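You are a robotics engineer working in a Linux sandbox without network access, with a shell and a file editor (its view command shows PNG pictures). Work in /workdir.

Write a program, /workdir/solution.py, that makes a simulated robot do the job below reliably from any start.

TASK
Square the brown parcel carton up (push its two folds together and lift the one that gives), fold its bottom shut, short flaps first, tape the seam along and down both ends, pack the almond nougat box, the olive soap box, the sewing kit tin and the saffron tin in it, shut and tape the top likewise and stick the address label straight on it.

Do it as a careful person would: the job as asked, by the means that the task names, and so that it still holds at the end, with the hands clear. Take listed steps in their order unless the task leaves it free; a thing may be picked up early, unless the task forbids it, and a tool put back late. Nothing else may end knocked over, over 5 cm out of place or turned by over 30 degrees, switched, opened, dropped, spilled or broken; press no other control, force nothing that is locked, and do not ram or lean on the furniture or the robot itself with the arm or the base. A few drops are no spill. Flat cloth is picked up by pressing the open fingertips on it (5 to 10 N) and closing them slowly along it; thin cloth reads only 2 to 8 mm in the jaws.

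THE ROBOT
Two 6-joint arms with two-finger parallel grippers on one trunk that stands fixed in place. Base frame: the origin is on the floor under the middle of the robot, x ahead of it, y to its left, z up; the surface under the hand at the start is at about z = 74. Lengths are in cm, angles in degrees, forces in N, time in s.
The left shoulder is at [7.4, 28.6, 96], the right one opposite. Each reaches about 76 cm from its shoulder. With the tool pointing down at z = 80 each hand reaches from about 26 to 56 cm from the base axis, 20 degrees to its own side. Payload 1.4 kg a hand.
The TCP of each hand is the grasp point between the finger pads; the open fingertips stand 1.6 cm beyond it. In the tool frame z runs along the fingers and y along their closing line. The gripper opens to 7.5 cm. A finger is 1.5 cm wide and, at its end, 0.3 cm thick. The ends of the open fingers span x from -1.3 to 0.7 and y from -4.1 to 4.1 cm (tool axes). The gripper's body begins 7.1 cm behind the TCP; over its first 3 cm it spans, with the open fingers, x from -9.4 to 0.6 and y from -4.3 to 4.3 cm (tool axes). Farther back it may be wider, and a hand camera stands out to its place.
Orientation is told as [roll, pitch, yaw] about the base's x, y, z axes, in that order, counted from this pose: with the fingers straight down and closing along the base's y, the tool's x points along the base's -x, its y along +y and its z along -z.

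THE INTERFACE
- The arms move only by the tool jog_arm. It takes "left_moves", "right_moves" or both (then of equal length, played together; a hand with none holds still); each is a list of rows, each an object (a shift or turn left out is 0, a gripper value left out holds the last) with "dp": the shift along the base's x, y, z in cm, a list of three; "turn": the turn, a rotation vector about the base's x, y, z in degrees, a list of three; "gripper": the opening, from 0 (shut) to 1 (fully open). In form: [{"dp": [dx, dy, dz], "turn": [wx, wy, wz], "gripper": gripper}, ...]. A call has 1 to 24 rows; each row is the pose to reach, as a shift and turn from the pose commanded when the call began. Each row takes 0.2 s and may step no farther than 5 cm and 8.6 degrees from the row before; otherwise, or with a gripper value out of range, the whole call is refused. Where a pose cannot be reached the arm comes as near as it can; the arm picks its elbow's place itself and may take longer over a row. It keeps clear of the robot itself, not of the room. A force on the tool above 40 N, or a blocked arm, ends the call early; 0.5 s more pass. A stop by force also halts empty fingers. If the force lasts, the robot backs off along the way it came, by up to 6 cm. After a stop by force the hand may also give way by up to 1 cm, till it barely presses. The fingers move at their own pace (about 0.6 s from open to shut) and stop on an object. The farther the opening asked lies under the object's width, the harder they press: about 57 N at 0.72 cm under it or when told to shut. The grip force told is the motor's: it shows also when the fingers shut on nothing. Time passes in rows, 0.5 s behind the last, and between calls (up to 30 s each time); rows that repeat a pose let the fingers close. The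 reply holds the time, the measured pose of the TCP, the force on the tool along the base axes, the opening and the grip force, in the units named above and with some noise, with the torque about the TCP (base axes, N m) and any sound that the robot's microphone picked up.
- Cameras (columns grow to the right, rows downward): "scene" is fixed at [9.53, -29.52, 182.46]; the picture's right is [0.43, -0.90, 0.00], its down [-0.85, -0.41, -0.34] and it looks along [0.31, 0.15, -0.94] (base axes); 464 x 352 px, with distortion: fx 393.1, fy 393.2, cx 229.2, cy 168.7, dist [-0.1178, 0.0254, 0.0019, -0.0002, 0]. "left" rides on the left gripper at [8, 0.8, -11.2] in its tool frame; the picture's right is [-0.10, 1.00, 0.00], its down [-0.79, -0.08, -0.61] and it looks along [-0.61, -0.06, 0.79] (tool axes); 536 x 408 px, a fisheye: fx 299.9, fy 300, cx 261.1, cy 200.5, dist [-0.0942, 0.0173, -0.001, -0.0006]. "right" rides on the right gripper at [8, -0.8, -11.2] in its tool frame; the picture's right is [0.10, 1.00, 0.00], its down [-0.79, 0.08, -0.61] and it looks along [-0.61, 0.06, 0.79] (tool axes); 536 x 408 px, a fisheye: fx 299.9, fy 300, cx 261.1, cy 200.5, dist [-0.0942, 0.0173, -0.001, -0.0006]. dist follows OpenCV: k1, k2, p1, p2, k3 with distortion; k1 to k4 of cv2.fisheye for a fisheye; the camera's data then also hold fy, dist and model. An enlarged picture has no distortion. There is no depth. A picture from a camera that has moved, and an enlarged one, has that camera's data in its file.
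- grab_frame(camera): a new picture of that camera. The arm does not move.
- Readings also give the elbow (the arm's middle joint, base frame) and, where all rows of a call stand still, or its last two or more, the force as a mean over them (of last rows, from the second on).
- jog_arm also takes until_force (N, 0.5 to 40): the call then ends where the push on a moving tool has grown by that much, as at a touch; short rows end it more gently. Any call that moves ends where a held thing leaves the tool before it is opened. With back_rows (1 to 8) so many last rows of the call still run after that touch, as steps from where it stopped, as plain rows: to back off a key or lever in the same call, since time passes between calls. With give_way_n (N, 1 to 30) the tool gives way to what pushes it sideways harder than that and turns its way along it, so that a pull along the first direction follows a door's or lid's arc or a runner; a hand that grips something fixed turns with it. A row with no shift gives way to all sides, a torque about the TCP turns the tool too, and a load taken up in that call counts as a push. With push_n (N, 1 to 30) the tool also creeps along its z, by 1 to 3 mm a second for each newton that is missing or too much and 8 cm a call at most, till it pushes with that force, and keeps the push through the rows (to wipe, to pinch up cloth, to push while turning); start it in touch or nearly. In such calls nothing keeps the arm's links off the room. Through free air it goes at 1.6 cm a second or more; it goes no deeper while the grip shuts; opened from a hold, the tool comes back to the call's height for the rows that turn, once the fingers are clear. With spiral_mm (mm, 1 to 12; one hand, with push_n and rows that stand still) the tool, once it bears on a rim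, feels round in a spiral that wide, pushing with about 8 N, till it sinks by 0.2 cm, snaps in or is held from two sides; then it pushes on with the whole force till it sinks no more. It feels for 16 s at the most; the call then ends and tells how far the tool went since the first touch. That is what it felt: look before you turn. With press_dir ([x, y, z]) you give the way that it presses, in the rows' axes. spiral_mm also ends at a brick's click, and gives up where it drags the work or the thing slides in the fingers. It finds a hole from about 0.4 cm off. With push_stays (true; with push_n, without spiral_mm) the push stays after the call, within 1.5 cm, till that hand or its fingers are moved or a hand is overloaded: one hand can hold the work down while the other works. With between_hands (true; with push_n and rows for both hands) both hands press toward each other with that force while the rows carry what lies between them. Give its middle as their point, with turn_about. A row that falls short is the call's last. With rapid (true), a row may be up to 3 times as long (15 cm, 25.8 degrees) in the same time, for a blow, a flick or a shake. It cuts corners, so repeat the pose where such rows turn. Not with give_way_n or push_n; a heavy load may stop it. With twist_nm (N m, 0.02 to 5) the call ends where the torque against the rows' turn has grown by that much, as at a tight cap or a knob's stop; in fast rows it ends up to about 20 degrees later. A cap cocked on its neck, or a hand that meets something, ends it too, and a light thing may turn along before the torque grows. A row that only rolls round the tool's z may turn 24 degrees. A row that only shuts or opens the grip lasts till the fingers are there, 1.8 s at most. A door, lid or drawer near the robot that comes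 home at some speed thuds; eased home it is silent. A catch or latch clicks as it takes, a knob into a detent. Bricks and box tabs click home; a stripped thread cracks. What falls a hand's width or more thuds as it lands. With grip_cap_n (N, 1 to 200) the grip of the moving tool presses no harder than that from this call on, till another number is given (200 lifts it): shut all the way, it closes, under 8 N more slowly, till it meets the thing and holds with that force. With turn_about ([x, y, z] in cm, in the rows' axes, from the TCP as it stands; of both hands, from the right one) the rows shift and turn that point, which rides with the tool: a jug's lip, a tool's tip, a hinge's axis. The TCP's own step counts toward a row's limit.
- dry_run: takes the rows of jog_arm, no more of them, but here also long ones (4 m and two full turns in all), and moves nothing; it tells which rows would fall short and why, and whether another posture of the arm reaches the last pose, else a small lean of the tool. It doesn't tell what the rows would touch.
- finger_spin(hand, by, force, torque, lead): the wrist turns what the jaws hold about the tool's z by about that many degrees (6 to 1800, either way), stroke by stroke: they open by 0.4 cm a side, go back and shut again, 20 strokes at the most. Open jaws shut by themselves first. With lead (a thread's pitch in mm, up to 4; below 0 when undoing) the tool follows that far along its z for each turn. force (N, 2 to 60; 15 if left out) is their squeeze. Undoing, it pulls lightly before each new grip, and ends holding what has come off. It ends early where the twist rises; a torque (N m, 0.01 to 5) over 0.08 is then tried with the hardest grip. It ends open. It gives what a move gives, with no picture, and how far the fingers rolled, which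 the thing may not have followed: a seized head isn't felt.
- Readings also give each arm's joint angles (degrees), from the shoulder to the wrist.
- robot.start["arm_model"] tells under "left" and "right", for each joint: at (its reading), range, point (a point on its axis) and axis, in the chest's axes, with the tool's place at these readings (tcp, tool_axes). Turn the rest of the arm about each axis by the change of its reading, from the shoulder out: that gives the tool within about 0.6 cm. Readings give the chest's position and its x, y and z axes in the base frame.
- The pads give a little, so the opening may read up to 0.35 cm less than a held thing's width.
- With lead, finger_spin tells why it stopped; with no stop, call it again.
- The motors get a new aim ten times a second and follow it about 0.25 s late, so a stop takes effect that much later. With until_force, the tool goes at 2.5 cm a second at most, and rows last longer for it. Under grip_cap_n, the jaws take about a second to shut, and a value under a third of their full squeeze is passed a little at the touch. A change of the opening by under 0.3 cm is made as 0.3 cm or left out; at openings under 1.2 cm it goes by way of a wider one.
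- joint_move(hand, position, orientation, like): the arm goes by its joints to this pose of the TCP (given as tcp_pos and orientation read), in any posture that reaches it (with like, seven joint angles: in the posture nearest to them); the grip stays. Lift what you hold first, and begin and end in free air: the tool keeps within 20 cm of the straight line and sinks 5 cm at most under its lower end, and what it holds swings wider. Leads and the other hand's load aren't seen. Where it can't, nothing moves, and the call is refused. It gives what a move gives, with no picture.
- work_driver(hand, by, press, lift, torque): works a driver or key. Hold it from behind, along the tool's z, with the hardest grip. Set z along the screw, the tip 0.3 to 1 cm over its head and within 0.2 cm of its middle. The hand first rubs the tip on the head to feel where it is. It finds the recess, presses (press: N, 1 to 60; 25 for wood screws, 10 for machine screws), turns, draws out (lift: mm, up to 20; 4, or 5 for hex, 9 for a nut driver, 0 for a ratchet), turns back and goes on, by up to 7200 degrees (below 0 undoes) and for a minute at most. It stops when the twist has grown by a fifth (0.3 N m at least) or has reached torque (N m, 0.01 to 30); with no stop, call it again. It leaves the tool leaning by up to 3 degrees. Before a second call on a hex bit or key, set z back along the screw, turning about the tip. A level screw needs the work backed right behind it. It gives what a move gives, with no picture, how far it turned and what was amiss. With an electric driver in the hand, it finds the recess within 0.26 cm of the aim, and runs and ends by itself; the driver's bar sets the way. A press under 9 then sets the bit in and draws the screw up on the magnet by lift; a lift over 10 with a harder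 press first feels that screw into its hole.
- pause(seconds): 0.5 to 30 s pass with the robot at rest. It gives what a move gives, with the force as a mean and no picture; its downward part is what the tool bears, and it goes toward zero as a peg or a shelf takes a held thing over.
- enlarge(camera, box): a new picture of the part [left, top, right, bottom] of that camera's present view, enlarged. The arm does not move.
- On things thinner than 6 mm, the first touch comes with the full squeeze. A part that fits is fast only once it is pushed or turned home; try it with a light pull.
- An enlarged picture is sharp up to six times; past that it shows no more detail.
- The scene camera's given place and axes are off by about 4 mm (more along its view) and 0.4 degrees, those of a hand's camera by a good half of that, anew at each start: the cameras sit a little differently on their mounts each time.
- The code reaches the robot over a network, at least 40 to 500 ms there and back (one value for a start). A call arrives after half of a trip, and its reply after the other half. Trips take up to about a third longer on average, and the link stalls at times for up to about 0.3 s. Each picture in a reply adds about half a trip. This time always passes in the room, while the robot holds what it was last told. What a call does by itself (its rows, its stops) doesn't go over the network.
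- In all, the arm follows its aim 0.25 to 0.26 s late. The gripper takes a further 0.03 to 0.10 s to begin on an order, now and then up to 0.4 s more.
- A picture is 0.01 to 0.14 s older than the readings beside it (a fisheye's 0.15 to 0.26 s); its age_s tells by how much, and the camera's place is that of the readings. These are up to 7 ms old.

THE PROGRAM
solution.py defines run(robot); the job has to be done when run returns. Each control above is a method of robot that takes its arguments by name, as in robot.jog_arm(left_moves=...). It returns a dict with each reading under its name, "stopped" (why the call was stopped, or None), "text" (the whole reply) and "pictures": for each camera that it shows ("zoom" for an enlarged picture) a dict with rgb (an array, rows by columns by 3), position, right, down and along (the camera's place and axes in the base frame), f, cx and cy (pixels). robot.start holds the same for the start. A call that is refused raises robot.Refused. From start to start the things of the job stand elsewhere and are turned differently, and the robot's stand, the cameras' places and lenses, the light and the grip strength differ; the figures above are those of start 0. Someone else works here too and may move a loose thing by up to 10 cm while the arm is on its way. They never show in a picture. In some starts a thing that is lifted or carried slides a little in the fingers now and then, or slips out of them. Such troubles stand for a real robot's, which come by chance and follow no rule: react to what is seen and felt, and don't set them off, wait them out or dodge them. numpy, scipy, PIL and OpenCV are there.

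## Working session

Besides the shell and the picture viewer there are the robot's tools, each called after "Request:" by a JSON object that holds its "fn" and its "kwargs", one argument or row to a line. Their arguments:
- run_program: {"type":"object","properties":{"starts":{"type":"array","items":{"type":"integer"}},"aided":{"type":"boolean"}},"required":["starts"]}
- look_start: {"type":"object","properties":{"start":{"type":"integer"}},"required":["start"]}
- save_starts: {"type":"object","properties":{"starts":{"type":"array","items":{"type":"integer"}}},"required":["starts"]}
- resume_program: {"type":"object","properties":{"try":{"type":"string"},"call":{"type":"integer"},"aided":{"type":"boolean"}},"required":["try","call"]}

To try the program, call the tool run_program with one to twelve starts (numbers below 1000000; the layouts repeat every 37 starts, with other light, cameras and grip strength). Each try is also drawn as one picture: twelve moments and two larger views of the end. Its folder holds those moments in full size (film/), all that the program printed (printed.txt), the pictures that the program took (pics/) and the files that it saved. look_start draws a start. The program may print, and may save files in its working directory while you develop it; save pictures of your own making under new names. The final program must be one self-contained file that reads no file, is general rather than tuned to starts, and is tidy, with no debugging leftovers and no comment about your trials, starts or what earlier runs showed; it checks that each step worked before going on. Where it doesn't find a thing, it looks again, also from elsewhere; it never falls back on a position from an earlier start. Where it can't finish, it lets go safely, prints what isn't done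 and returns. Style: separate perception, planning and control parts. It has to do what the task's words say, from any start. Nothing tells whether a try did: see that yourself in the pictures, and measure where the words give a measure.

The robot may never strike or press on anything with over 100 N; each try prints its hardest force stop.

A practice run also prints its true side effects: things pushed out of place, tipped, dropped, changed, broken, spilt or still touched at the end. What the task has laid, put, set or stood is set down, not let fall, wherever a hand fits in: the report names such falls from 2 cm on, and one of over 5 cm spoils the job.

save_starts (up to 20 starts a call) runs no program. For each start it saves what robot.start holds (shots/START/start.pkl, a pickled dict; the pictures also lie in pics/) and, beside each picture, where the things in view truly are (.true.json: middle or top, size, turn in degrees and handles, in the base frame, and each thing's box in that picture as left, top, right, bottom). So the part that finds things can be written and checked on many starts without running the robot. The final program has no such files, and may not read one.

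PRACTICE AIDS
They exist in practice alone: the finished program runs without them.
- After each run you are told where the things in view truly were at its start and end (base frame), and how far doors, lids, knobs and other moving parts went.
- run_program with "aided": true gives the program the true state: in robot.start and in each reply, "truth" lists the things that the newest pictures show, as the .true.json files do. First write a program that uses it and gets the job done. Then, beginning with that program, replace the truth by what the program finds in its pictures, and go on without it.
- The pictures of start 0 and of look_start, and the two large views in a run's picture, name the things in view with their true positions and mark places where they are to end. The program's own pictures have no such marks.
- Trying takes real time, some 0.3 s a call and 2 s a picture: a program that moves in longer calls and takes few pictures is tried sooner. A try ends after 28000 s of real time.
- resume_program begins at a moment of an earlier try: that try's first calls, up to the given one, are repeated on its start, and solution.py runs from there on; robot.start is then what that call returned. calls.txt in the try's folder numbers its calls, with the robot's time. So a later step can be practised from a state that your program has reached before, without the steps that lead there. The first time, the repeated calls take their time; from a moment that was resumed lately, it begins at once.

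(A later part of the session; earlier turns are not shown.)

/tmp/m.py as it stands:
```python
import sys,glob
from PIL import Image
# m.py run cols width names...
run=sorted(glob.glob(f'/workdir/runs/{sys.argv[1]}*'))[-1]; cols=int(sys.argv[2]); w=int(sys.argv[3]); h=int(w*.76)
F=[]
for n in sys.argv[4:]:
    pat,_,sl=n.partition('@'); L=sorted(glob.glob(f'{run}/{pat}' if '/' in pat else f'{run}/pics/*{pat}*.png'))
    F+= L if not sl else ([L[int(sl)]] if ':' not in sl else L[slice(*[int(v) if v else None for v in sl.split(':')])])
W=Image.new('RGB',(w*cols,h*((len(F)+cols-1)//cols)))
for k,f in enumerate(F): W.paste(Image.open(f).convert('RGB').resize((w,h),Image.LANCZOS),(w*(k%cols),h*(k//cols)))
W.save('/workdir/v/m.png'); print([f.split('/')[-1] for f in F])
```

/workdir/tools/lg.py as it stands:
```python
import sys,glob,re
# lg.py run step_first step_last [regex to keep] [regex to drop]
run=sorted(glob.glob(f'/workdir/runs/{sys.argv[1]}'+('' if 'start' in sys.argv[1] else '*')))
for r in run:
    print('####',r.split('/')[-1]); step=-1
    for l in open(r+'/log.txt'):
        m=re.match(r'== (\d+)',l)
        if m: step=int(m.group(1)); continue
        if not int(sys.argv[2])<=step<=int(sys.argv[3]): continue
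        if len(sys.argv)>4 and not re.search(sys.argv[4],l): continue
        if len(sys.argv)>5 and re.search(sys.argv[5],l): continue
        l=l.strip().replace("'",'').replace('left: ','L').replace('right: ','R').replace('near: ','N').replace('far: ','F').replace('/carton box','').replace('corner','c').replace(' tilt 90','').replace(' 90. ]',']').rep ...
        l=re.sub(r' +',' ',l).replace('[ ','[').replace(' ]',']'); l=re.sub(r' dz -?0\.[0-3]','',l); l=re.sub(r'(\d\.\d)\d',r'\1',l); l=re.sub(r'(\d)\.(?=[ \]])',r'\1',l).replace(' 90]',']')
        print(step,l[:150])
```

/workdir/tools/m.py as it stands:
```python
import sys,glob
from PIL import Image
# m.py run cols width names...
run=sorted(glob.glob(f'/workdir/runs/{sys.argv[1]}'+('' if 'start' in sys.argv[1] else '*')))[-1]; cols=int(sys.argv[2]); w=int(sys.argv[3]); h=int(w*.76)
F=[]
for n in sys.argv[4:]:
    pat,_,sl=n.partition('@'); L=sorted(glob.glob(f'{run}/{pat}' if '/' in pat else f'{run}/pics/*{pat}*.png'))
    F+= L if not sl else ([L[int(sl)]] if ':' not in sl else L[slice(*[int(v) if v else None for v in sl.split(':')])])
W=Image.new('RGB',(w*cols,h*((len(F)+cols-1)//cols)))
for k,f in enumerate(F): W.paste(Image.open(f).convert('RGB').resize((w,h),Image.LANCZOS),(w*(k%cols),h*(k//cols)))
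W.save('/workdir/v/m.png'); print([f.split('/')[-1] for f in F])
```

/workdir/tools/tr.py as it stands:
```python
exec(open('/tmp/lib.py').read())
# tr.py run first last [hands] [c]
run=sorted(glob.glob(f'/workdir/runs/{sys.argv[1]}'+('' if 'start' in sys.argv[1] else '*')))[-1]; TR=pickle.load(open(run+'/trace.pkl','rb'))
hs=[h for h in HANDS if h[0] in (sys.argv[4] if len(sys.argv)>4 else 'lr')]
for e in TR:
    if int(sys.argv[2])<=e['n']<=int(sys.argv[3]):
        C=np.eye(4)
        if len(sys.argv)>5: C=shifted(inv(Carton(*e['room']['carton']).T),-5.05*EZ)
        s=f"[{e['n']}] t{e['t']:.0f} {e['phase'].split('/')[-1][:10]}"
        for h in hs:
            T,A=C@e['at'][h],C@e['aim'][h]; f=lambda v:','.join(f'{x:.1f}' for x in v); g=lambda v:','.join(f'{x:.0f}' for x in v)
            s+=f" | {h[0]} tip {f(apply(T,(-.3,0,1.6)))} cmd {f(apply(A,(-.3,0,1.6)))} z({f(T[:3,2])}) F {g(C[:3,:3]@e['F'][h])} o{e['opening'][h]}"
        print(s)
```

```bash
cd /workdir; python3 tools/lg.py 133_start41 1 1 . | head -12; python3 tools/tr.py 133_start41 8 36 lr | cut -c1-200; python3 tools/m.py 133_start41 3 420 'film/*@1:7'
```

```text
#### 133_start41
1 flat [32.0 -15.1] -16 moved [0 0]
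1 STOP 17 square_up/pop stopped in row 3 (left hand): the arm was blocked (hand on something outside); the commanded pose is now the m
1 flat [40.8 -22.3] -1 moved [11.4 15]
1 flat [40.8 -22.3] -1 moved [0 0]
1 flat [40.3 -20.3] -2 moved [2.1 1]
1 flat [40.3 -20.3] -2 moved [0 0]
1 flat [39.8 -18.8] -3 moved [1.6 1]
1 flat [39.8 -18.8] -3 moved [0 0]
1 flat [39.3 -17.8] -4 moved [1.1 1]
1 FAILED 56 Traceback (most recent call last):
1 File "solution.py",line 1847,in run
[10] t11 pop | l tip 41.3,5.4,74.2 cmd 41.1,5.5,73.3 z(0.1,-0.0,-1.0) F -1,1,5 o0.0 | r tip 29.1,-37.4,74.0 cmd 28.8,-37.4,73.3 z(0.1,-0.0,-1.0) F -1,-0,12 o0.0
[11] t12 pop | l tip 40.6,3.1,74.4 cmd 39.6,-1.1,74.4 z(0.1,-0.1,-1.0) F 2,7,2 o0.0 | r tip 29.5,-34.9,74.0 cmd 29.7,-32.4,74.3 z(0.1,0.1,-1.0) F -2,-4,2 o0.0
[12] t15 pop | l tip 45.3,1.4,74.4 cmd 44.6,-3.0,74.4 z(0.1,-0.1,-1.0) F -1,8,2 o0.0 | r tip 34.1,-36.3,76.6 cmd 34.8,-33.6,77.8 z(0.1,0.2,-1.0) F -2,-6,-2 o0.0
[13] t18 pop | l tip 45.3,-1.7,75.3 cmd 44.0,-6.1,76.5 z(0.1,-0.5,-0.9) F 4,7,-0 o0.0 | r tip 43.2,-40.5,80.8 cmd 42.7,-37.9,81.3 z(0.1,0.3,-0.9) F -5,-3,1 o0.0
[14] t19 pop | l tip 44.9,-2.8,75.4 cmd 43.9,-8.7,78.8 z(0.1,-0.5,-0.8) F -6,15,3 o0.0 | r tip 43.4,-41.2,81.1 cmd 41.9,-35.0,81.5 z(0.1,0.2,-1.0) F 2,-12,2 o0.0
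[15] t21 pop | l tip 44.9,-2.9,75.5 cmd 43.7,-10.7,80.7 z(0.1,-0.5,-0.8) F -5,17,-0 o0.0 | r tip 43.5,-41.3,80.8 cmd 41.5,-32.9,80.8 z(0.1,0.0,-1.0) F 2,-16,2 o0.0
[16] t22 pop | l tip 45.0,-3.0,75.6 cmd 43.3,-12.1,82.2 z(0.1,-0.5,-0.8) F -3,20,2 o0.0 | r tip 43.7,-41.4,80.7 cmd 41.5,-31.6,79.9 z(0.1,-0.1,-1.0) F 2,-19,3 o0.0
[17] t24 pop | l tip 44.7,-2.6,75.3 cmd 44.7,-2.6,75.3 z(0.1,-0.5,-0.9) F -0,1,1 o0.0 | r tip 44.3,-41.7,81.7 cmd 44.3,-41.7,81.7 z(0.1,-0.2,-1.0) F -1,-1,-0 o0.0
[18] t25 square_up | l tip 44.9,-3.3,80.2 cmd 44.7,-2.6,80.3 z(0.1,-0.5,-0.8) F 1,-0,-0 o0.0 | r tip 43.7,-40.7,86.2 cmd 44.3,-41.7,86.7 z(0.1,-0.2,-1.0) F -0,-0,-1 o0.0
[22] t27 travel | l tip 41.4,-0.5,81.6 cmd 41.2,-0.1,81.0 z(0.1,-0.0,-1.0) F -3,3,0 o0.0 | r tip 40.0,-43.6,80.9 cmd 40.5,-44.7,81.0 z(0.1,0.0,-1.0) F 0,-0,0 o0.0
[23] t28 true_up | l tip 41.3,-0.2,81.2 cmd 41.2,-0.1,81.0 z(0.1,-0.0,-1.0) F -0,-0,-0 o0.0 | r tip 40.4,-44.5,80.8 cmd 40.5,-44.7,81.0 z(0.1,0.0,-1.0) F -1,1,0 o0.0
[27] t30 pop | l tip 41.3,-0.5,74.4 cmd 41.2,-0.1,73.3 z(0.1,-0.0,-1.0) F -1,2,5 o0.0 | r tip 40.7,-44.6,74.0 cmd 40.5,-44.7,73.3 z(0.1,0.0,-1.0) F -1,0,6 o0.0
[28] t32 pop | l tip 41.3,-2.7,74.5 cmd 41.8,-7.7,75.2 z(0.1,-0.0,-1.0) F 0,8,3 o0.0 | r tip 40.6,-42.4,74.0 cmd 38.8,-38.1,73.7 z(0.1,0.1,-1.0) F -1,-8,3 o0.0
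[29] t34 pop | l tip 41.3,-2.7,74.5 cmd 41.8,-7.8,75.4 z(0.1,-0.0,-1.0) F -3,9,3 o0.0 | r tip 39.6,-40.5,77.0 cmd 39.1,-38.2,77.7 z(0.1,0.4,-0.9) F -1,-4,-1 o0.0
[30] t35 square_up | l tip 41.5,-2.8,79.0 cmd 41.3,-2.7,79.5 z(0.1,-0.0,-1.0) F 6,-3,-2 o0.0 | r tip 39.3,-40.6,81.3 cmd 39.6,-40.5,82.0 z(0.0,0.4,-0.9) F 1,0,-1 o0.0
[34] t37 travel | l tip 40.8,1.6,80.6 cmd 41.1,1.9,81.0 z(0.1,0.0,-1.0) F -2,1,-1 o0.0 | r tip 39.5,-42.6,80.7 cmd 39.5,-42.6,81.0 z(0.1,0.0,-1.0) F 2,-1,-0 o0.0
['01_3s.png', '02_9s.png', '03_15s.png', '04_25s.png', '05_28s.png', '06_36s.png']
```

View /workdir/v/m.png

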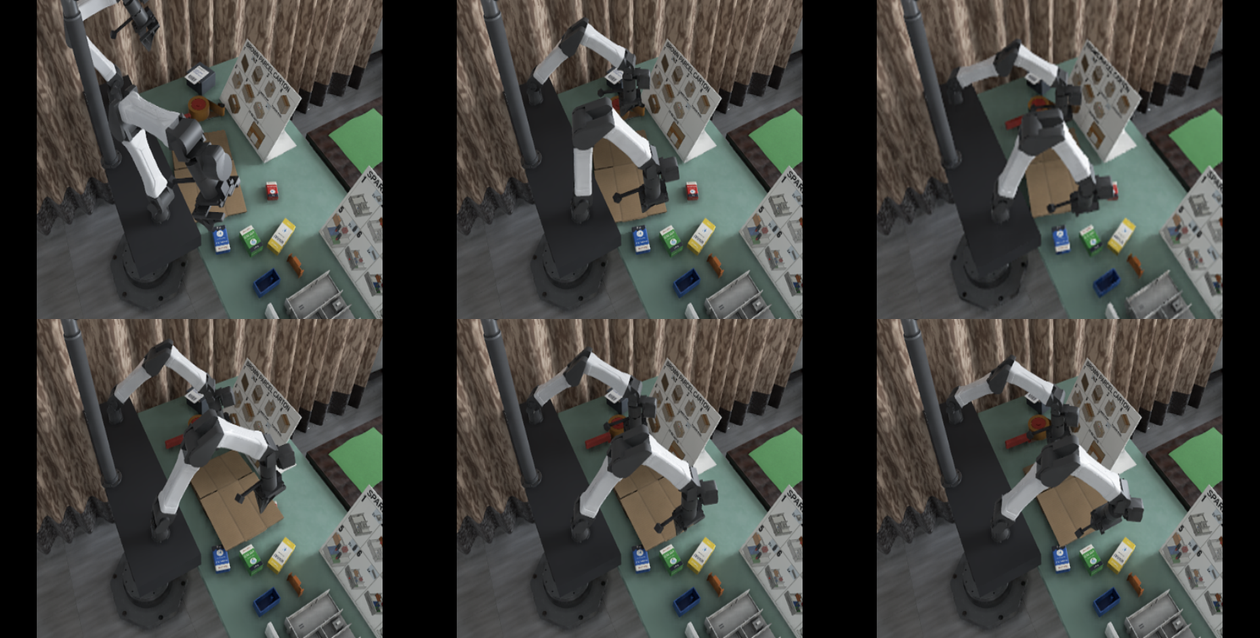

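```bash
cd /workdir; ls; wc -l prog/*.py dev/*.py tools/*.py; cat build.sh
```

```text
__pycache__
build.sh
data
dev
mk.sh
mont.py
pics
prog
res.py
runs
shots
solution.py
src
start0
tools
v
   198 prog/a_geom.py
   125 prog/b_things.py
   101 prog/c_see.py
   154 prog/d_plan.py
   476 prog/d_strokes.py
   164 prog/e_control.py
   514 prog/g_job.py
     2 dev/layouts.py
   121 dev/log.py
    13 dev/probe.py
    69 dev/truth_eyes.py
     6 tools/ed.py
    54 tools/fake.py
    14 tools/lg.py
    34 tools/lib.py
    11 tools/m.py
     5 tools/mklayouts.py
     5 tools/res.py
    14 tools/rl.py
    13 tools/tr.py
  2093 total
#!/bin/bash
# build.sh [extra dev files...] ; stdin is put before the dev files
cd /workdir; cat prog/[a-h]_*.py - "$@" > solution.py; python3 -m py_compile solution.py
```

```bash
cd /workdir; cat prog/a_geom.py prog/b_things.py prog/c_see.py
```

```text
import itertools
import math

import cv2
import numpy as np
from scipy import ndimage, optimize
from scipy.sparse.csgraph import dijkstra
from scipy.spatial.distance import cdist
from scipy.spatial.transform import Rotation

# ======================================================================================
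# Geometry: poses are 4x4 matrices in the base frame, lengths in cm, angles in degrees
# ======================================================================================

TABLE = 74.0
EX, EY, EZ = np.eye(3)
TOOL_DOWN = np.diag([-1.0, 1.0, -1.0])
HANDS = ("left", "right")


def vec(*v):
    return np.array(v, float)


def unit(v):
    v = np.asarray(v, float)
    return v / math.sqrt(v @ v)


def sind(a):
    return np.sin(np.radians(a))


def cosd(a):
    return np.cos(np.radians(a))


def wrap(a, period=360.0):
    return (a + period / 2) % period - period / 2


def rot(axis, angle):
    x, y, z = unit(axis)
    c, s = math.cos(math.radians(angle)), math.sin(math.radians(angle))
    v = 1 - c
    return np.array([[c + x * x * v, x * y * v - z * s, x * z * v + y * s],
                     [y * x * v + z * s, c + y * y * v, y * z * v - x * s],
                     [z * x * v - y * s, z * y * v + x * s, c + z * z * v]])


def from_rotvec(w):
    return Rotation.from_rotvec(w, degrees=True).as_matrix()


def rotvec(R):
    return Rotation.from_matrix(R).as_rotvec(degrees=True)


def pose(p=(0, 0, 0), R=np.eye(3)):
    T = np.eye(4)
    T[:3, :3], T[:3, 3] = R, p
    return T


def inv(T):
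    return pose(-T[:3, :3].T @ T[:3, 3], T[:3, :3].T)


def apply(T, points):
    return np.asarray(points, float) @ T[:3, :3].T + T[:3, 3]


def shifted(T, d):
    return pose(T[:3, 3] + np.asarray(d, float), T[:3, :3])


def turn_about(point, axis, angle):
    R = rot(axis, angle)
    return pose(np.asarray(point, float) - R @ np.asarray(point, float), R)


def blend(A, B, s):
    w = rotvec(B[:3, :3] @ A[:3, :3].T)
    return pose(A[:3, 3] + s * (B[:3, 3] - A[:3, 3]), from_rotvec(s * w) @ A[:3, :3])


def apart(A, B):
    """Distance and angle between two poses."""
    return np.linalg.norm(A[:3, 3] - B[:3, 3]), np.linalg.norm(rotvec(B[:3, :3] @ A[:3, :3].T))


def tool_axes(z, y):
    """Tool orientation with the fingers along z, closing as nearly along y as they can."""
    z = unit(z)
    y = unit(np.asarray(y, float) - z * (z @ np.asarray(y, float)))
    return np.column_stack([np.cross(y, z), y, z])


def down(yaw=0.0, lean=0.0, side=0.0):
    """Fingers down at this yaw; lean swings them away from the camera's side, side to the left."""
    return rot(EZ, yaw) @ rot(EX, side) @ rot(EY, -lean) @ TOOL_DOWN


def yaw_of(v):
    return math.degrees(math.atan2(v[1], v[0]))


def heading(yaw):
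    return vec(cosd(yaw), sind(yaw), 0.0)


# ======================================================================================
# Arm kinematics. Joints: base yaw, shoulder, elbow, wrist pitch, wrist yaw, roll
# ======================================================================================

ARM_FOOT = {"left": vec(6, 30, 96), "right": vec(6, -30, 96)}
MIRROR = {"left": -1.0, "right": 1.0}
JOINT_LOW = vec(-148, -88, 2, -88, 2, -118)
JOINT_HIGH = vec(173, 118, 167, 88, 178, 118)
SHOULDER_OUT, UPPER_ARM, FOREARM, WRIST_LINK = 2.0, 26.4, (24.5, 6.0), 7.4
WRIST_TO_TCP = vec(4.4, 0.0, 16.63)
FLANGE_AXES = np.array([[0.0, 0, 1], [0, 1, 0], [-1, 0, 0]])


def arm_frames(hand, q):
    """Frames at the foot, shoulder, elbow, wrist pitch joint, wrist centre and TCP."""
    m = MIRROR[hand]
    foot = pose(ARM_FOOT[hand], rot(EZ, m * q[0]))
    shoulder = foot @ pose((SHOULDER_OUT, 0, 0), rot(EY, q[1]))
    elbow = shoulder @ pose((0, 0, UPPER_ARM), rot(EY, q[2] - 90))
    pitch = elbow @ pose((FOREARM[0], 0, FOREARM[1]), rot(EY, q[3]))
    wrist = pitch @ pose((WRIST_LINK, 0, 0), rot(EZ, -m * (q[4] - 90)))
    tcp = wrist @ pose(R=rot(EX, m * q[5]) @ FLANGE_AXES) @ pose(WRIST_TO_TCP)
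    return foot, shoulder, elbow, pitch, wrist, tcp


def joints_for(hand, T):
    """Elbow-up joint angles for a TCP pose and their least distance to a limit (below 0: out of reach)."""
    m = MIRROR[hand]
    w = T[:3, 3] - T[:3, :3] @ WRIST_TO_TCP - ARM_FOOT[hand]
    a = math.atan2(w[1], w[0])
    c, s = math.cos(a), math.sin(a)
    R = np.array([[c, s, 0], [-s, c, 0], [0, 0, 1]]) @ T[:3, :3]
    z = R[:, 2]
    swing = math.asin(max(-1.0, min(1.0, z[1])))
    phi = math.atan2(-z[2], z[0])
    if phi < -math.pi / 2:
        phi += 2 * math.pi
    up = vec(math.sin(phi), 0, math.cos(phi))
    roll = math.atan2(R[:, 1] @ up, -R[:, 0] @ up)
    r = math.hypot(w[0], w[1]) - SHOULDER_OUT - WRIST_LINK * math.cos(phi)
    h = w[2] + WRIST_LINK * math.sin(phi)
    fore, d = math.hypot(*FOREARM), math.hypot(r, h)
    spare = UPPER_ARM + fore - d
    bend = math.acos(max(-1.0, min(1.0, (d * d - UPPER_ARM ** 2 - fore ** 2) / (2 * UPPER_ARM * fore))))
    q2 = math.atan2(r, h) - math.atan2(fore * math.sin(bend), UPPER_ARM + fore * math.cos(bend))
    q3 = bend + math.atan2(FOREARM[1], FOREARM[0])
    q = np.degrees([m * a, q2, q3, phi - q2 - q3 + math.pi / 2, math.pi / 2 - m * swing, m * roll])
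    return q, min(np.min(q - JOINT_LOW), np.min(JOINT_HIGH - q), spare * 6.0)


def reach(hand, T):
    return joints_for(hand, T)[1]


JOINT_STIFFNESS = vec(80, 80, 80, 10, 10, 10)


def jacobian(hand, q):
    """Maps joint turns (rad) to the TCP's shift (m) and turn (rad)."""
    m = MIRROR[hand]
    foot, shoulder, elbow, pitch, wrist, tcp = arm_frames(hand, q)
    joints = [(foot, m * EZ), (shoulder, EY), (elbow, EY), (pitch, EY), (wrist, -m * EZ), (wrist, m * EX)]
    J = np.zeros((6, 6))
    for i, (T, a) in enumerate(joints):
        J[3:, i] = T[:3, :3] @ a
        J[:3, i] = np.cross(J[3:, i], tcp[:3, 3] - T[:3, 3]) / 100
    return J


def exerting(hand, T, loads):
    """The pose to command so that the soft arm stands at T while it exerts these (force, point) loads."""
    if not loads:
        return T
    q = joints_for(hand, T)[0]
    wrench = sum(np.concatenate([force, np.cross((point - T[:3, 3]) / 100, force)]) for force, point in loads)
    bent = q + np.degrees(jacobian(hand, q).T @ wrench / JOINT_STIFFNESS)
    return arm_frames(hand, bent)[-1] @ inv(arm_frames(hand, q)[-1]) @ T


def pressing(hand, T, force, point=None):
    return exerting(hand, T, [(np.asarray(force, float), T[:3, 3] if point is None else np.asarray(point, float))])


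def joint_path(hand, A, B, count=12):
    """Poses from A to B along which every joint turns steadily."""
    qa, qb = joints_for(hand, A)[0], joints_for(hand, B)[0]
    return [arm_frames(hand, qa + (qb - qa) * k / count)[-1] for k in range(1, count)] + [B]


# ======================================================================================
# The things of the job. A block is a (frame, half sizes) pair, a ball (x, y, z, radius)
# ======================================================================================

def block(T, size):
    return T, np.asarray(size, float) / 2


def span(low, high):
    return block(pose((vec(*low) + vec(*high)) / 2), vec(*high) - vec(*low))


def placed(T, balls):
    return np.column_stack([apply(T, balls[:, :3]), balls[:, 3]])


def level(x, y, z, yaw):
    return pose((x, y, z), rot(EZ, yaw))


LONG, SHORT, WALL, FLAP, CARD, FLAT = 24.35, 17.35, 10.1, 8.5, 0.35, 41.2
TOP, END = WALL / 2 + CARD, (LONG + CARD) / 2
SIDES = {"left": (EY, LONG), "right": (-EY, LONG), "far": (EX, SHORT), "near": (-EX, SHORT)}


class Carton:
    """The squared carton. Its frame lies amid the walls, y along the long ones, z along the tube.

    place is (x, y, yaw, tilt): at tilt 0 it lies with its +z end to the robot, at 90 it stands.
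    upper and lower hold how far the flaps at its +z and -z ends are folded in (90: shut)."""

    def __init__(self, place, upper=0.0, lower=0.0):
        self.place, self.lower = vec(*place), lower
        self.upper = dict(upper) if isinstance(upper, dict) else dict.fromkeys(SIDES, upper)
        x, y, self.yaw, tilt = self.place
        height = (SHORT + CARD) / 2 * cosd(tilt) + (TOP if lower else WALL / 2 + FLAP) * sind(tilt)
        self.T = pose((x, y, TABLE + height), rot(EZ, self.yaw) @ rot(EY, tilt - 90))

    def moved(self, place):
        return Carton(place, self.upper, self.lower)

    def folded(self, **angles):
        return Carton(self.place, {**self.upper, **angles}, self.lower)

    def shut(self):
        return Carton(self.place, 90, self.lower)

    def outward(self, side):
        return self.T[:3, :3] @ SIDES[side][0]

    def flap_frame(self, side, angle, end=1):
        """Frame on a flap's crease: z along the flap, x out of its outer face."""
        out, across = SIDES[side]
        x, z = out * cosd(angle) + end * EZ * sind(angle), end * EZ * cosd(angle) - out * sind(angle)
        lift = CARD * (side in ("near", "far"))
        return self.T @ pose(out * across / 2 + end * EZ * (WALL / 2 + lift), np.column_stack([x, np.cross(z, x), z]))

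    def blocks(self, without=()):
        found = []
        for side, (out, across) in SIDES.items():
            width = LONG + SHORT - across
            found.append(block(pose(apply(self.T, out * across / 2), self.flap_frame(side, 0)[:3, :3]), (CARD, width, WALL)))
            flaps = [self.flap_frame(side, self.lower, -1)] + [self.flap_frame(side, self.upper[side])] * (side not in without)
            found += [block(frame @ pose((0, 0, FLAP / 2)), (CARD, width, FLAP)) for frame in flaps]
        return found


# The tape gun's frame has x from the handle to the roller and z along the roller.
ROLLER, ROLLER_RADIUS, ROLL, HANDLE = vec(14.1, -5.1, 0), 1.25, vec(3.7, 0.9, 0), vec(-9.0, -1.7, 0)
GUN_WEIGHT, GUN_MIDDLE, GUN_HEIGHT, HANDLE_WIDTH = 4.0, vec(2, 0, 0), 5.8, 2.2
GUN_BODY = np.array([(x, -1.7, 0, 1.6) for x in (-14, -11, -8, -5)] + [(9.5, -4, 0, 2.9)]
                    + [(3.7 + 3.4 * cosd(a), 0.9 + 3.4 * sind(a), z, 2.0) for a in range(0, 360, 45) for z in (-0.9, 0.9)])


def gun_blocks(gun):
    return [block(gun @ pose(middle), size) for middle, size in
            ((HANDLE, (13, 3, 3)), (ROLL, (11, 11, GUN_HEIGHT)), ((12, -3.5, 0), (7, 6, GUN_HEIGHT)))]


# A good's frame lies in its middle, y along its length.
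NOUGAT, SOAP, SEWING, SAFFRON = "almond nougat box", "olive soap box", "sewing kit tin", "saffron tin"
GOODS = {NOUGAT: (5.0, 12.5, 2.6), SOAP: (5.4, 8.5, 3.4), SEWING: (5.6, 9.2, 2.4), SAFFRON: (4.6, 6.6, 2.4)}

# The label's frame lies in its middle, x along its length away from the end that overhangs the feeder.
LABEL, FEEDER_HEIGHT = vec(11.4, 7.6), 7.5


def feeder_blocks(label):
    return [block(label @ pose((2.7, 0, -FEEDER_HEIGHT / 2 - 0.1)), (11.8, 12, FEEDER_HEIGHT))]


def leaflet_blocks(foot, end):
    """The leaflets that lean back behind the work, from the left end of their foot on to the right."""
    return [block(pose((foot, end - 50, TABLE), rot(EY, 32)) @ pose((5, 0, 15.5)), (10, 100, 31.5))]


TRUNK_FRONT = 17.0


class Room:
    """What is known to stand around: lists of blocks by name, the poses of loose things, and the carton."""

    def __init__(self):
        self.things = {"table": [span((17, -120, 60), (120, 80, TABLE))],
                       "trunk": [span((-20, -52, 60), (TRUNK_FRONT, 52, 86)), span((-20, -5, 60), (-1, 5, 170))],
                       "wall": [span((-40, 42, 60), (120, 90, 170))]}
        self.poses, self.homes, self.carton, self.near_edge = {}, {}, None, 17.0

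    def put(self, name, T):
        self.poses[name] = T
        self.homes.setdefault(name, T)
        self.things[name] = ([block(T, GOODS[name])] if name in GOODS else gun_blocks(T) if name == "gun" else
                             feeder_blocks(T) if name == "label" else [block(T, (WALL + 2 * FLAP, FLAT, 2))])

    def take(self, name):
        self.things.pop(name, None)
        return self.poses[name]

    def blocks(self, without=()):
        found = [b for name, blocks in self.things.items() if name not in without for b in blocks]
        if self.carton is not None and "carton" not in without:
            found += self.carton.blocks(without)
        return found


# ======================================================================================
# Perception
# ======================================================================================

class Camera:
    """A picture with its camera model."""

    def __init__(self, data):
        self.rgb = np.asarray(data["rgb"], np.uint8) if "rgb" in data else None
        self.T = pose(data["position"], Rotation.from_matrix(
            np.column_stack([data["right"], data["down"], data["along"]])).as_matrix())
        self.f = vec(data["f"], data.get("fy", data["f"]))
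        self.c = vec(data["cx"], data["cy"])
        self.dist = np.array(data.get("dist", [0.0] * 5), float)
        self.fisheye = data.get("model") == "fisheye"

    def project(self, points):
        p = apply(inv(self.T), points)
        k = self.dist
        if self.fisheye:
            r = np.maximum(np.hypot(p[..., 0], p[..., 1]), 1e-9)
            t = np.minimum(np.arctan2(r, p[..., 2]), 1.6)
            t2 = t * t
            xy = p[..., :2] * (t * (1 + t2 * (k[0] + t2 * (k[1] + t2 * (k[2] + t2 * k[3])))) / r)[..., None]
        else:
            z = np.maximum(p[..., 2], 1e-3)
            x, y = p[..., 0] / z, p[..., 1] / z
            r2 = np.minimum(x * x + y * y, 1.5)
            s = 1 + r2 * (k[0] + r2 * (k[1] + r2 * k[4]))
            xy = np.stack([x * s + 2 * k[2] * x * y + k[3] * (r2 + 2 * x * x),
                           y * s + k[2] * (r2 + 2 * y * y) + 2 * k[3] * x * y], -1)
        return xy * self.f + self.c

    def rays(self, pixels):
        pixels = np.asarray(pixels, float)
        xy = (pixels - self.c) / self.f
        k = self.dist
        if self.fisheye:
            r = np.maximum(np.linalg.norm(xy, axis=-1), 1e-9)
            t = r.copy()
            for _ in range(12):
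                t2 = t * t
                t = np.minimum(r / (1 + t2 * (k[0] + t2 * (k[1] + t2 * (k[2] + t2 * k[3])))), 1.6)
            d = np.concatenate([xy * (np.sin(t) / r)[..., None], np.cos(t)[..., None]], -1)
        else:
            K = np.eye(3)
            xy = cv2.undistortPoints(xy.reshape(-1, 1, 2), K, k).reshape(xy.shape)
            d = np.concatenate([xy, np.ones_like(xy[..., :1])], -1)
            d /= np.linalg.norm(d, axis=-1, keepdims=True)
        return d @ self.T[:3, :3].T

    def on_plane(self, pixels, z):
        d = self.rays(pixels)
        return self.T[:3, 3] + d * ((z - self.T[2, 3]) / d[..., 2])[..., None]


class Plan:
    """A picture redrawn as a map of the level plane at height z; rows run along x, columns along y."""

    def __init__(self, camera, z, low=(10, -70), high=(90, 70), cell=0.3):
        self.low, self.cell = vec(*low), cell
        self.x, self.y = np.meshgrid(*(np.arange(a, b, cell) for a, b in zip(low, high)), indexing="ij")
        uv = camera.project(np.stack([self.x, self.y, np.full_like(self.x, z)], -1)).astype(np.float32)
        self.rgb = cv2.remap(camera.rgb, uv[..., 0], uv[..., 1], cv2.INTER_LINEAR).astype(np.float32)
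        self.seen = ((uv > 0) & (uv < vec(*camera.rgb.shape[1::-1]) - 1)).all(axis=-1)


def tint(rgb):
    """Log ratios of red and of blue to green: the same in light and shade."""
    logs = np.log(np.asarray(rgb, np.float32) + 6)
    return logs[..., ::2] - logs[..., 1:2]


def table_tint(plan):
    """The commonest greenish tint of a map of the table."""
    tints = tint(cv2.blur(plan.rgb, (3, 3)))[plan.seen & (plan.rgb[..., 1] > 35) & (plan.x > 25)]
    tints = tints[tints.sum(axis=1) < -0.16]
    counts, *edges = np.histogram2d(*tints.T, bins=60, range=[(-0.9, 0.3), (-0.8, 0.4)])
    peak = np.unravel_index(np.argmax(ndimage.gaussian_filter(counts, 1.5)), counts.shape)
    return vec(edges[0][peak[0]], edges[1][peak[1]]) + 0.01


def step_in(profile, width):
    """The index at which a profile rises most."""
    kernel = np.r_[np.ones(width), -np.ones(width)]
    return int(np.argmax(np.convolve(profile, kernel, "valid"))) + width


def find_bounds(camera):
    """The table's near edge (x), its left edge (y), and the foot (x) and left end (y) of the leaflet that stands on it."""
    plan = Plan(camera, TABLE)
    bare = (np.linalg.norm(tint(cv2.blur(plan.rgb, (3, 3))) - table_tint(plan), axis=-1) < 0.11) & plan.seen
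    x, y = plan.x[:, 0], plan.y[0]
    near = x[step_in(bare[x < 42][:, y < 42].mean(axis=1), 8)]
    left = y[::-1][step_in(bare[x > near + 2][:, y > 36].mean(axis=0)[::-1], 8)]
    beyond = x > near + 30
    foot = x[::-1][step_in(bare[beyond][:, (y > left - 75) & (y < left - 45)].mean(axis=1)[::-1], 6)]
    end = y[step_in(bare[(x > foot + 0.5) & (x < foot + 3)].mean(axis=0) * (y > left - 55), 10)]
    return near, left, foot, end
```

```bash
cd /workdir; cat prog/d_plan.py prog/e_control.py
```

```text
# ======================================================================================
# Planning: the robot is a set of balls, the room a set of blocks
# ======================================================================================

FINGER_END = np.array([(x, y, 1.6) for x in (-1.3, 0.7) for y in (-0.3, 0.3)])
FINGER = ((1.6, -1.3, 0.2), (0.0, -1.8, 0.6), (-1.5, -2.5, 1.2), (-3.5, -4.5, 1.8), (-5.5, -7.3, 2.4))  # z, x, thickness
HAND_BODY = np.array(
    [(x, y, -8.6, 1.5) for x in (-7.9, -4.4, -0.9) for y in (-2.8, 0, 2.8)]
    + [(x, y, -7.2, 0.1) for x in (-9.3, -7, -4.4, -2, 0.5) for y in (-4.2, 4.2)]
    + [(-9.3, y, -7.2, 0.1) for y in (-2, 0, 2)]
    + [(-4.4, 0, -12.5, 3.7), (-4.4, 0, -16.6, 3.7), (1, 0, -12, 1.7), (4, 0, -12, 1.5), (8, 0, -11.7, 2.0)])
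WRIST_BODY = np.array([(7.4, 0, 6.5, 3.0), (0, 0, 0, 3.7)] + [(9.8, y, z, 0.5) for y in (-2.4, 2.4) for z in (6.5, 9)])
UPPER_ARM_BODY = np.array([(0, 0, z, 4.2) for z in (0, 7, 14, 20, 26.4)])
FOREARM_BODY = np.array([(x, 0, 6, 3.7) for x in (3, 7, 11, 15, 20, 24.5)])


def finger_balls(opening, tips):
    return np.array([(x, side * (opening / 2 + thick), z, 0.1) for z, back, thick in FINGER[0 if tips else 2:]
                     for x in (0.6, back / 2, back) for side in (-1, 1)])


class Body:
    """One arm with its hand at some opening, and whatever it holds (balls in the tool frame)."""

    def __init__(self, hand, opening=0.0, held=None, tips=True):
        self.hand = hand
        self.tool = np.vstack([finger_balls(opening, tips), HAND_BODY] + ([] if held is None else [held]))

    def at_joints(self, q):
        _, shoulder, elbow, pitch, _, tcp = arm_frames(self.hand, q)
        return np.vstack([placed(tcp, self.tool), placed(pitch, WRIST_BODY), placed(elbow, FOREARM_BODY),
                          placed(shoulder, UPPER_ARM_BODY)])

    def at(self, T):
        return self.at_joints(joints_for(self.hand, T)[0])


class Obstacles:
    """Blocks, and the balls of the other arm, to keep clear of."""

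    def __init__(self, blocks, balls=None):
        self.middles = np.array([T[:3, 3] for T, _ in blocks])
        self.axes = np.array([T[:3, :3] for T, _ in blocks])
        self.halves = np.array([half for _, half in blocks])
        self.balls = balls

    def gap(self, balls):
        d = np.abs((balls[None, :, :3] - self.middles[:, None]) @ self.axes) - self.halves[:, None]
        least = (np.linalg.norm(np.maximum(d, 0), axis=2) + np.minimum(d.max(axis=2), 0) - balls[:, 3]).min()
        return least if self.balls is None else min(least, arms_gap(balls, self.balls))


def arms_gap(A, B):
    return (cdist(A[:, :3], B[:, :3]) - A[:, 3:] - B[:, 3]).min() - 1.0


def margin(body, stroke, enough=-99.0):
    """The least room (cm) that a stroke of (pose, obstacles) leaves to them and to the arm's limits."""
    solved = [joints_for(body.hand, T) for T, _ in stroke]
    least = min(spare for _, spare in solved) / 4
    for (q, _), (_, obstacles) in zip(solved, stroke):
        if least < enough:
            break
        least = min(least, obstacles.gap(body.at_joints(q)))
    return least


def best_of(body, options, stroke, ample=1.5):
    """Of (cost, choice) options the choice whose stroke leaves most room for the least cost, and that room."""
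    score, found = -99.0, (None, -99.0)
    for cost, choice in sorted(options, key=lambda option: option[0]):
        if ample - cost <= score:
            break
        room = margin(body, stroke(choice), score + cost)
        if min(room, ample) - cost > score:
            score, found = min(room, ample) - cost, (choice, room)
    return found


def touching(point, R, push):
    """TCP pose with the foremost corner of the shut fingertips, along push, at this point."""
    ahead = FINGER_END @ (R.T @ np.asarray(push, float))
    weight = np.exp(6 * (ahead - ahead.max()) / np.linalg.norm(push))
    return pose(np.asarray(point, float) - R @ (weight @ FINGER_END / weight.sum()), R)


def tip_at(point, R):
    return pose(np.asarray(point, float) - R @ FINGER_END.mean(axis=0), R)


def pushing(hand, point, R, push, force):
    """Command that has the shut fingertips push along push with this force at this point."""
    return pressing(hand, touching(point, R, push), force * unit(push), point)


def joint_line(qa, qb, every):
    n = max(1, math.ceil(np.abs((qb - qa) * vec(1.6, 1.5, 1.2, 1, 1, 0.8)).max() / every))
    return [qa + (qb - qa) * k / n for k in range(1, n + 1)]


def rest_pose(hand):
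    """Folded up, where the arm hides little of the table."""
    return pose((24, 29, 108), down(0, 30)) if hand == "left" else pose((18, -50, 106), down(-55, 30))


def within_reach(hand, T, spare=0.5):
    """A pose near this one, rather turned than shifted, that keeps the joints this far within their limits."""
    if reach(hand, T) > 0.6 * spare:
        return T
    nears = [T]
    for _ in range(8):
        q = joints_for(hand, pose(T[:3, 3], nears[-1][:3, :3]))[0]
        nears.append(arm_frames(hand, np.clip(q, JOINT_LOW + spare, JOINT_HIGH - spare))[-1])
    return min(nears[1:], key=lambda near: np.dot(apart(near, T), (1, 0.12)))


def route(body, A, B, obstacles):
    """Joint way points from A to B through free air, and the room by which the way falls short."""
    hand = body.hand
    poses = [A, B]
    for T in (A, B):
        back = T @ pose((0, 0, -7))
        poses += [within_reach(hand, each, 5) for each in (back, shifted(back, 10 * EZ), *(shifted(T, up * EZ) for up in (6, 13, 22)))]
    side = -MIRROR[hand]
    poses += [rest_pose(hand)] + [pose((x, side * y, z), down(side * (y - 30), lean))
                                  for x, y, z, lean in ((36, 28, 100, 10), (38, 26, 112, 55), (42, 8, 112, 55))]
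    solved = [joints_for(hand, T) for T in poses]
    nodes = [np.clip(q, JOINT_LOW, JOINT_HIGH) for k, (q, spare) in enumerate(solved) if k < 2 or spare > 1]
    ends = [(T[:3, 3], obstacles.gap(body.at_joints(q))) for T, q in zip((A, B), nodes)]

    def lack(qa, qb):
        worst = 0.0
        for q in joint_line(qa, qb, 4.0):
            tcp = arm_frames(hand, q)[-1][:3, 3]
            wanted = min([3.5] + [gap - 0.4 + 0.12 * np.linalg.norm(tcp - p) for p, gap in ends])
            worst = max(worst, wanted - obstacles.gap(body.at_joints(q)))
        return worst

    lacks = {}
    costs = np.array([[np.abs(qa - qb).max() + 0.3 * np.abs(qa - qb).sum() + 5 for qb in nodes] for qa in nodes])
    while True:
        before = dijkstra(costs, indices=0, return_predecessors=True)[1]
        way = [1]
        while way[0] != 0:
            way.insert(0, before[way[0]])
        edges = list(zip(way, way[1:]))
        unknown = [edge for edge in edges if edge not in lacks]
        if not unknown:
            return [nodes[k] for k in way], max(lacks[edge] for edge in edges)
        for i, j in unknown:
            lacks[i, j] = lacks[j, i] = lack(nodes[i], nodes[j])
            costs[i, j] = costs[j, i] = costs[i, j] + 400 * lacks[i, j] + 1000 * (lacks[i, j] > 1)


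# ======================================================================================
# Control
# ======================================================================================

class Failure(Exception):
    """A step could not be done."""


def other(hand):
    return HANDS[hand == "left"]


def together(commands):
    """A list of commands for both hands as a way for each."""
    return {hand: [command[hand] for command in commands] for hand in commands[0]}


class Arms:
    """Moves the two arms and keeps track of what they were last told."""

    def __init__(self, robot, room):
        self.robot, self.room = robot, room
        self.state = dict(robot.start)
        self.aim = {hand: self.at(hand) for hand in HANDS}
        self.held = dict.fromkeys(HANDS)
        self.weight = dict.fromkeys(HANDS)
        self.rests = {hand: rest_pose(hand) for hand in HANDS}
        self.heard = []

    def at(self, hand):
        R = Rotation.from_euler("xyz", self.state[hand + "_orientation"], degrees=True).as_matrix()
        return pose(self.state[hand + "_tcp_pos"], R @ TOOL_DOWN)

    def fingertip(self, hand):
        return apply(self.at(hand), FINGER_END.mean(axis=0))

    def span(self):
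        return np.linalg.norm(self.fingertip("left") - self.fingertip("right"))

    def opening(self, hand):
        return self.state[hand + "_opening"]

    def force(self, hand):
        return vec(*self.state[hand + "_ft_force"])

    def body(self, hand, opening=None, tips=True):
        return Body(hand, self.opening(hand) if opening is None else opening, self.held[hand], tips)

    def obstacles(self, hand=None, without=()):
        """The room and, if a hand is named, the other arm as it stands."""
        balls = None if hand is None else self.body(other(hand)).at(self.at(other(hand)))
        return Obstacles(self.room.blocks(without), balls)

    def call(self, name, **arguments):
        reply = getattr(self.robot, name)(**arguments)
        self.state.update(reply)
        self.heard += [sound.strip() for sound in (reply.get("heard") or "").split(",") if sound.strip()]
        return reply

    def look(self, camera):
        return Camera(self.call("grab_frame", camera=camera)["pictures"][camera])

    def enlarge(self, camera, box):
        return Camera(self.call("enlarge", camera=camera, box=[int(b) for b in box])["pictures"]["zoom"])

    def wait(self, seconds):
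        while seconds >= 0.5:
            self.call("pause", seconds=min(seconds, 30))
            seconds -= 30

    def bearing(self, hand, T, loads=()):
        """The command that holds the hand at T with what it carries, and with these further loads."""
        carried = [] if self.weight[hand] is None else [(self.weight[hand][0] * EZ, apply(T, self.weight[hand][1]))]
        return exerting(hand, T, carried + list(loads))

    def play(self, rows, grip=None, **options):
        """Send rows of poses, as many for each hand. Returns None, or why the arms stopped short."""
        for first in range(0, len(next(iter(rows.values()))), 24):
            moves = {}
            for hand, poses in rows.items():
                A = self.aim[hand]
                jaws = {"gripper": grip[hand] / 7.5} if grip and hand in grip else {}
                moves[hand + "_moves"] = [dict(dp=(T[:3, 3] - A[:3, 3]).tolist(),
                                               turn=rotvec(T[:3, :3] @ A[:3, :3].T).tolist(), **jaws)
                                          for T in poses[first:first + 24]]
            reply = self.call("jog_arm", **moves, **options)
            stop = reply["stopped"] or next((key for key in reply if "out of reach" in key), None)
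            for hand, poses in rows.items():
                self.aim[hand] = self.bearing(hand, self.at(hand)) if stop else poses[first:first + 24][-1]
            if stop:
                return stop
        return None

    def move(self, ways, step=3.0, turn=6.0, hold=1, grip=None, **options):
        """Go through way points, a list for each hand, on straight lines and in step with each other."""
        rows = {hand: [] for hand in ways}
        last = {hand: self.aim[hand] for hand in ways}
        for k in range(max(len(way) for way in ways.values())):
            goal = {hand: within_reach(hand, way[min(k, len(way) - 1)]) for hand, way in ways.items()}
            count = max(1, *(math.ceil(max(d / step, a / turn) - 1e-6) for d, a in
                             (apart(last[hand], goal[hand]) for hand in ways)))
            for hand in ways:
                rows[hand] += [blend(last[hand], goal[hand], (i + 1) / count) for i in range(count)]
            last = goal
        return self.play({hand: rows[hand] + [last[hand]] * hold for hand in ways}, grip, **options)

    def grip(self, hand, opening, force=200, hold=2):
        self.move({hand: [self.aim[hand]]}, hold=hold, grip={hand: opening}, grip_cap_n=force)

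    def holds(self, hand, width):
        """Whether the jaws stand as they would on a thing this wide."""
        return max(width - 0.45, width / 2) < self.opening(hand) < width + 0.45

    def park(self, *hands):
        goals = {hand: self.rests[hand] for hand in hands or HANDS if apart(self.aim[hand], self.rests[hand])[0] > 2}
        if goals:
            self.travel(goals)

    def travel(self, goals, grip=None, without=()):
        """Bring hands to these poses through free air, round whatever is in the way."""
        for attempt in range(3):
            stop = None
            for ways in self.schedule(goals, grip or {}, without):
                ways = {hand: [self.bearing(hand, arm_frames(hand, q)[-1]) for q in way] for hand, way in ways.items()}
                slow = any(self.weight[hand] for hand in ways)
                stop = stop or self.move(ways, step=3.5 if slow else 4.8, turn=5.0 if slow else 7.5, grip=grip)
            if stop is None or all(np.less(apart(self.at(hand), T), (2, 6)).all() for hand, T in goals.items()):
                return self.true_up(goals)
        raise Failure("an arm cannot get to where it is needed")

    def true_up(self, goals):
        """In free air: take up what the readings still differ from these poses."""
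        gaps = {hand: apart(self.at(hand), T) for hand, T in goals.items()}
        astray = [hand for hand, (distance, angle) in gaps.items() if distance > 0.7 or angle > 2.5]
        for hand in astray:
            self.aim[hand] = self.bearing(hand, self.at(hand))
        if astray:
            self.move({hand: [self.bearing(hand, goals[hand])] for hand in astray})

    def schedule(self, goals, grip, without):
        """Joint rows for the hands: together if they stay apart, else one after the other."""
        bodies = {hand: self.body(hand, max(self.opening(hand), grip.get(hand, 0))) for hand in HANDS}
        blocks, plans = self.room.blocks(without), []
        for order in itertools.permutations(goals):
            stands, ways, worst = {hand: self.at(hand) for hand in HANDS}, {}, 0.0
            for hand in order:
                obstacles = Obstacles(blocks, bodies[other(hand)].at(stands[other(hand)]))
                nodes, lack = route(bodies[hand], stands[hand], goals[hand], obstacles)
                ways[hand] = [q for qa, qb in zip(nodes, nodes[1:]) for q in joint_line(qa, qb, 6.5) + [qb]][:-1]
                stands[hand], worst = goals[hand], max(worst, lack)
            plans.append((worst, ways))
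            if worst < 0.3:
                break
        ways = min(plans, key=lambda plan: plan[0])[1]
        if len(ways) == 2:
            count = max(len(way) for way in ways.values())
            even = {hand: [way[math.ceil((k + 1) * len(way) / count) - 1] for k in range(count)]
                    for hand, way in ways.items()}
            if all(arms_gap(bodies["left"].at_joints(a), bodies["right"].at_joints(b)) > 2
                   for a, b in zip(even["left"], even["right"])):
                return [even]
        return [{hand: way} for hand, way in ways.items()]
```

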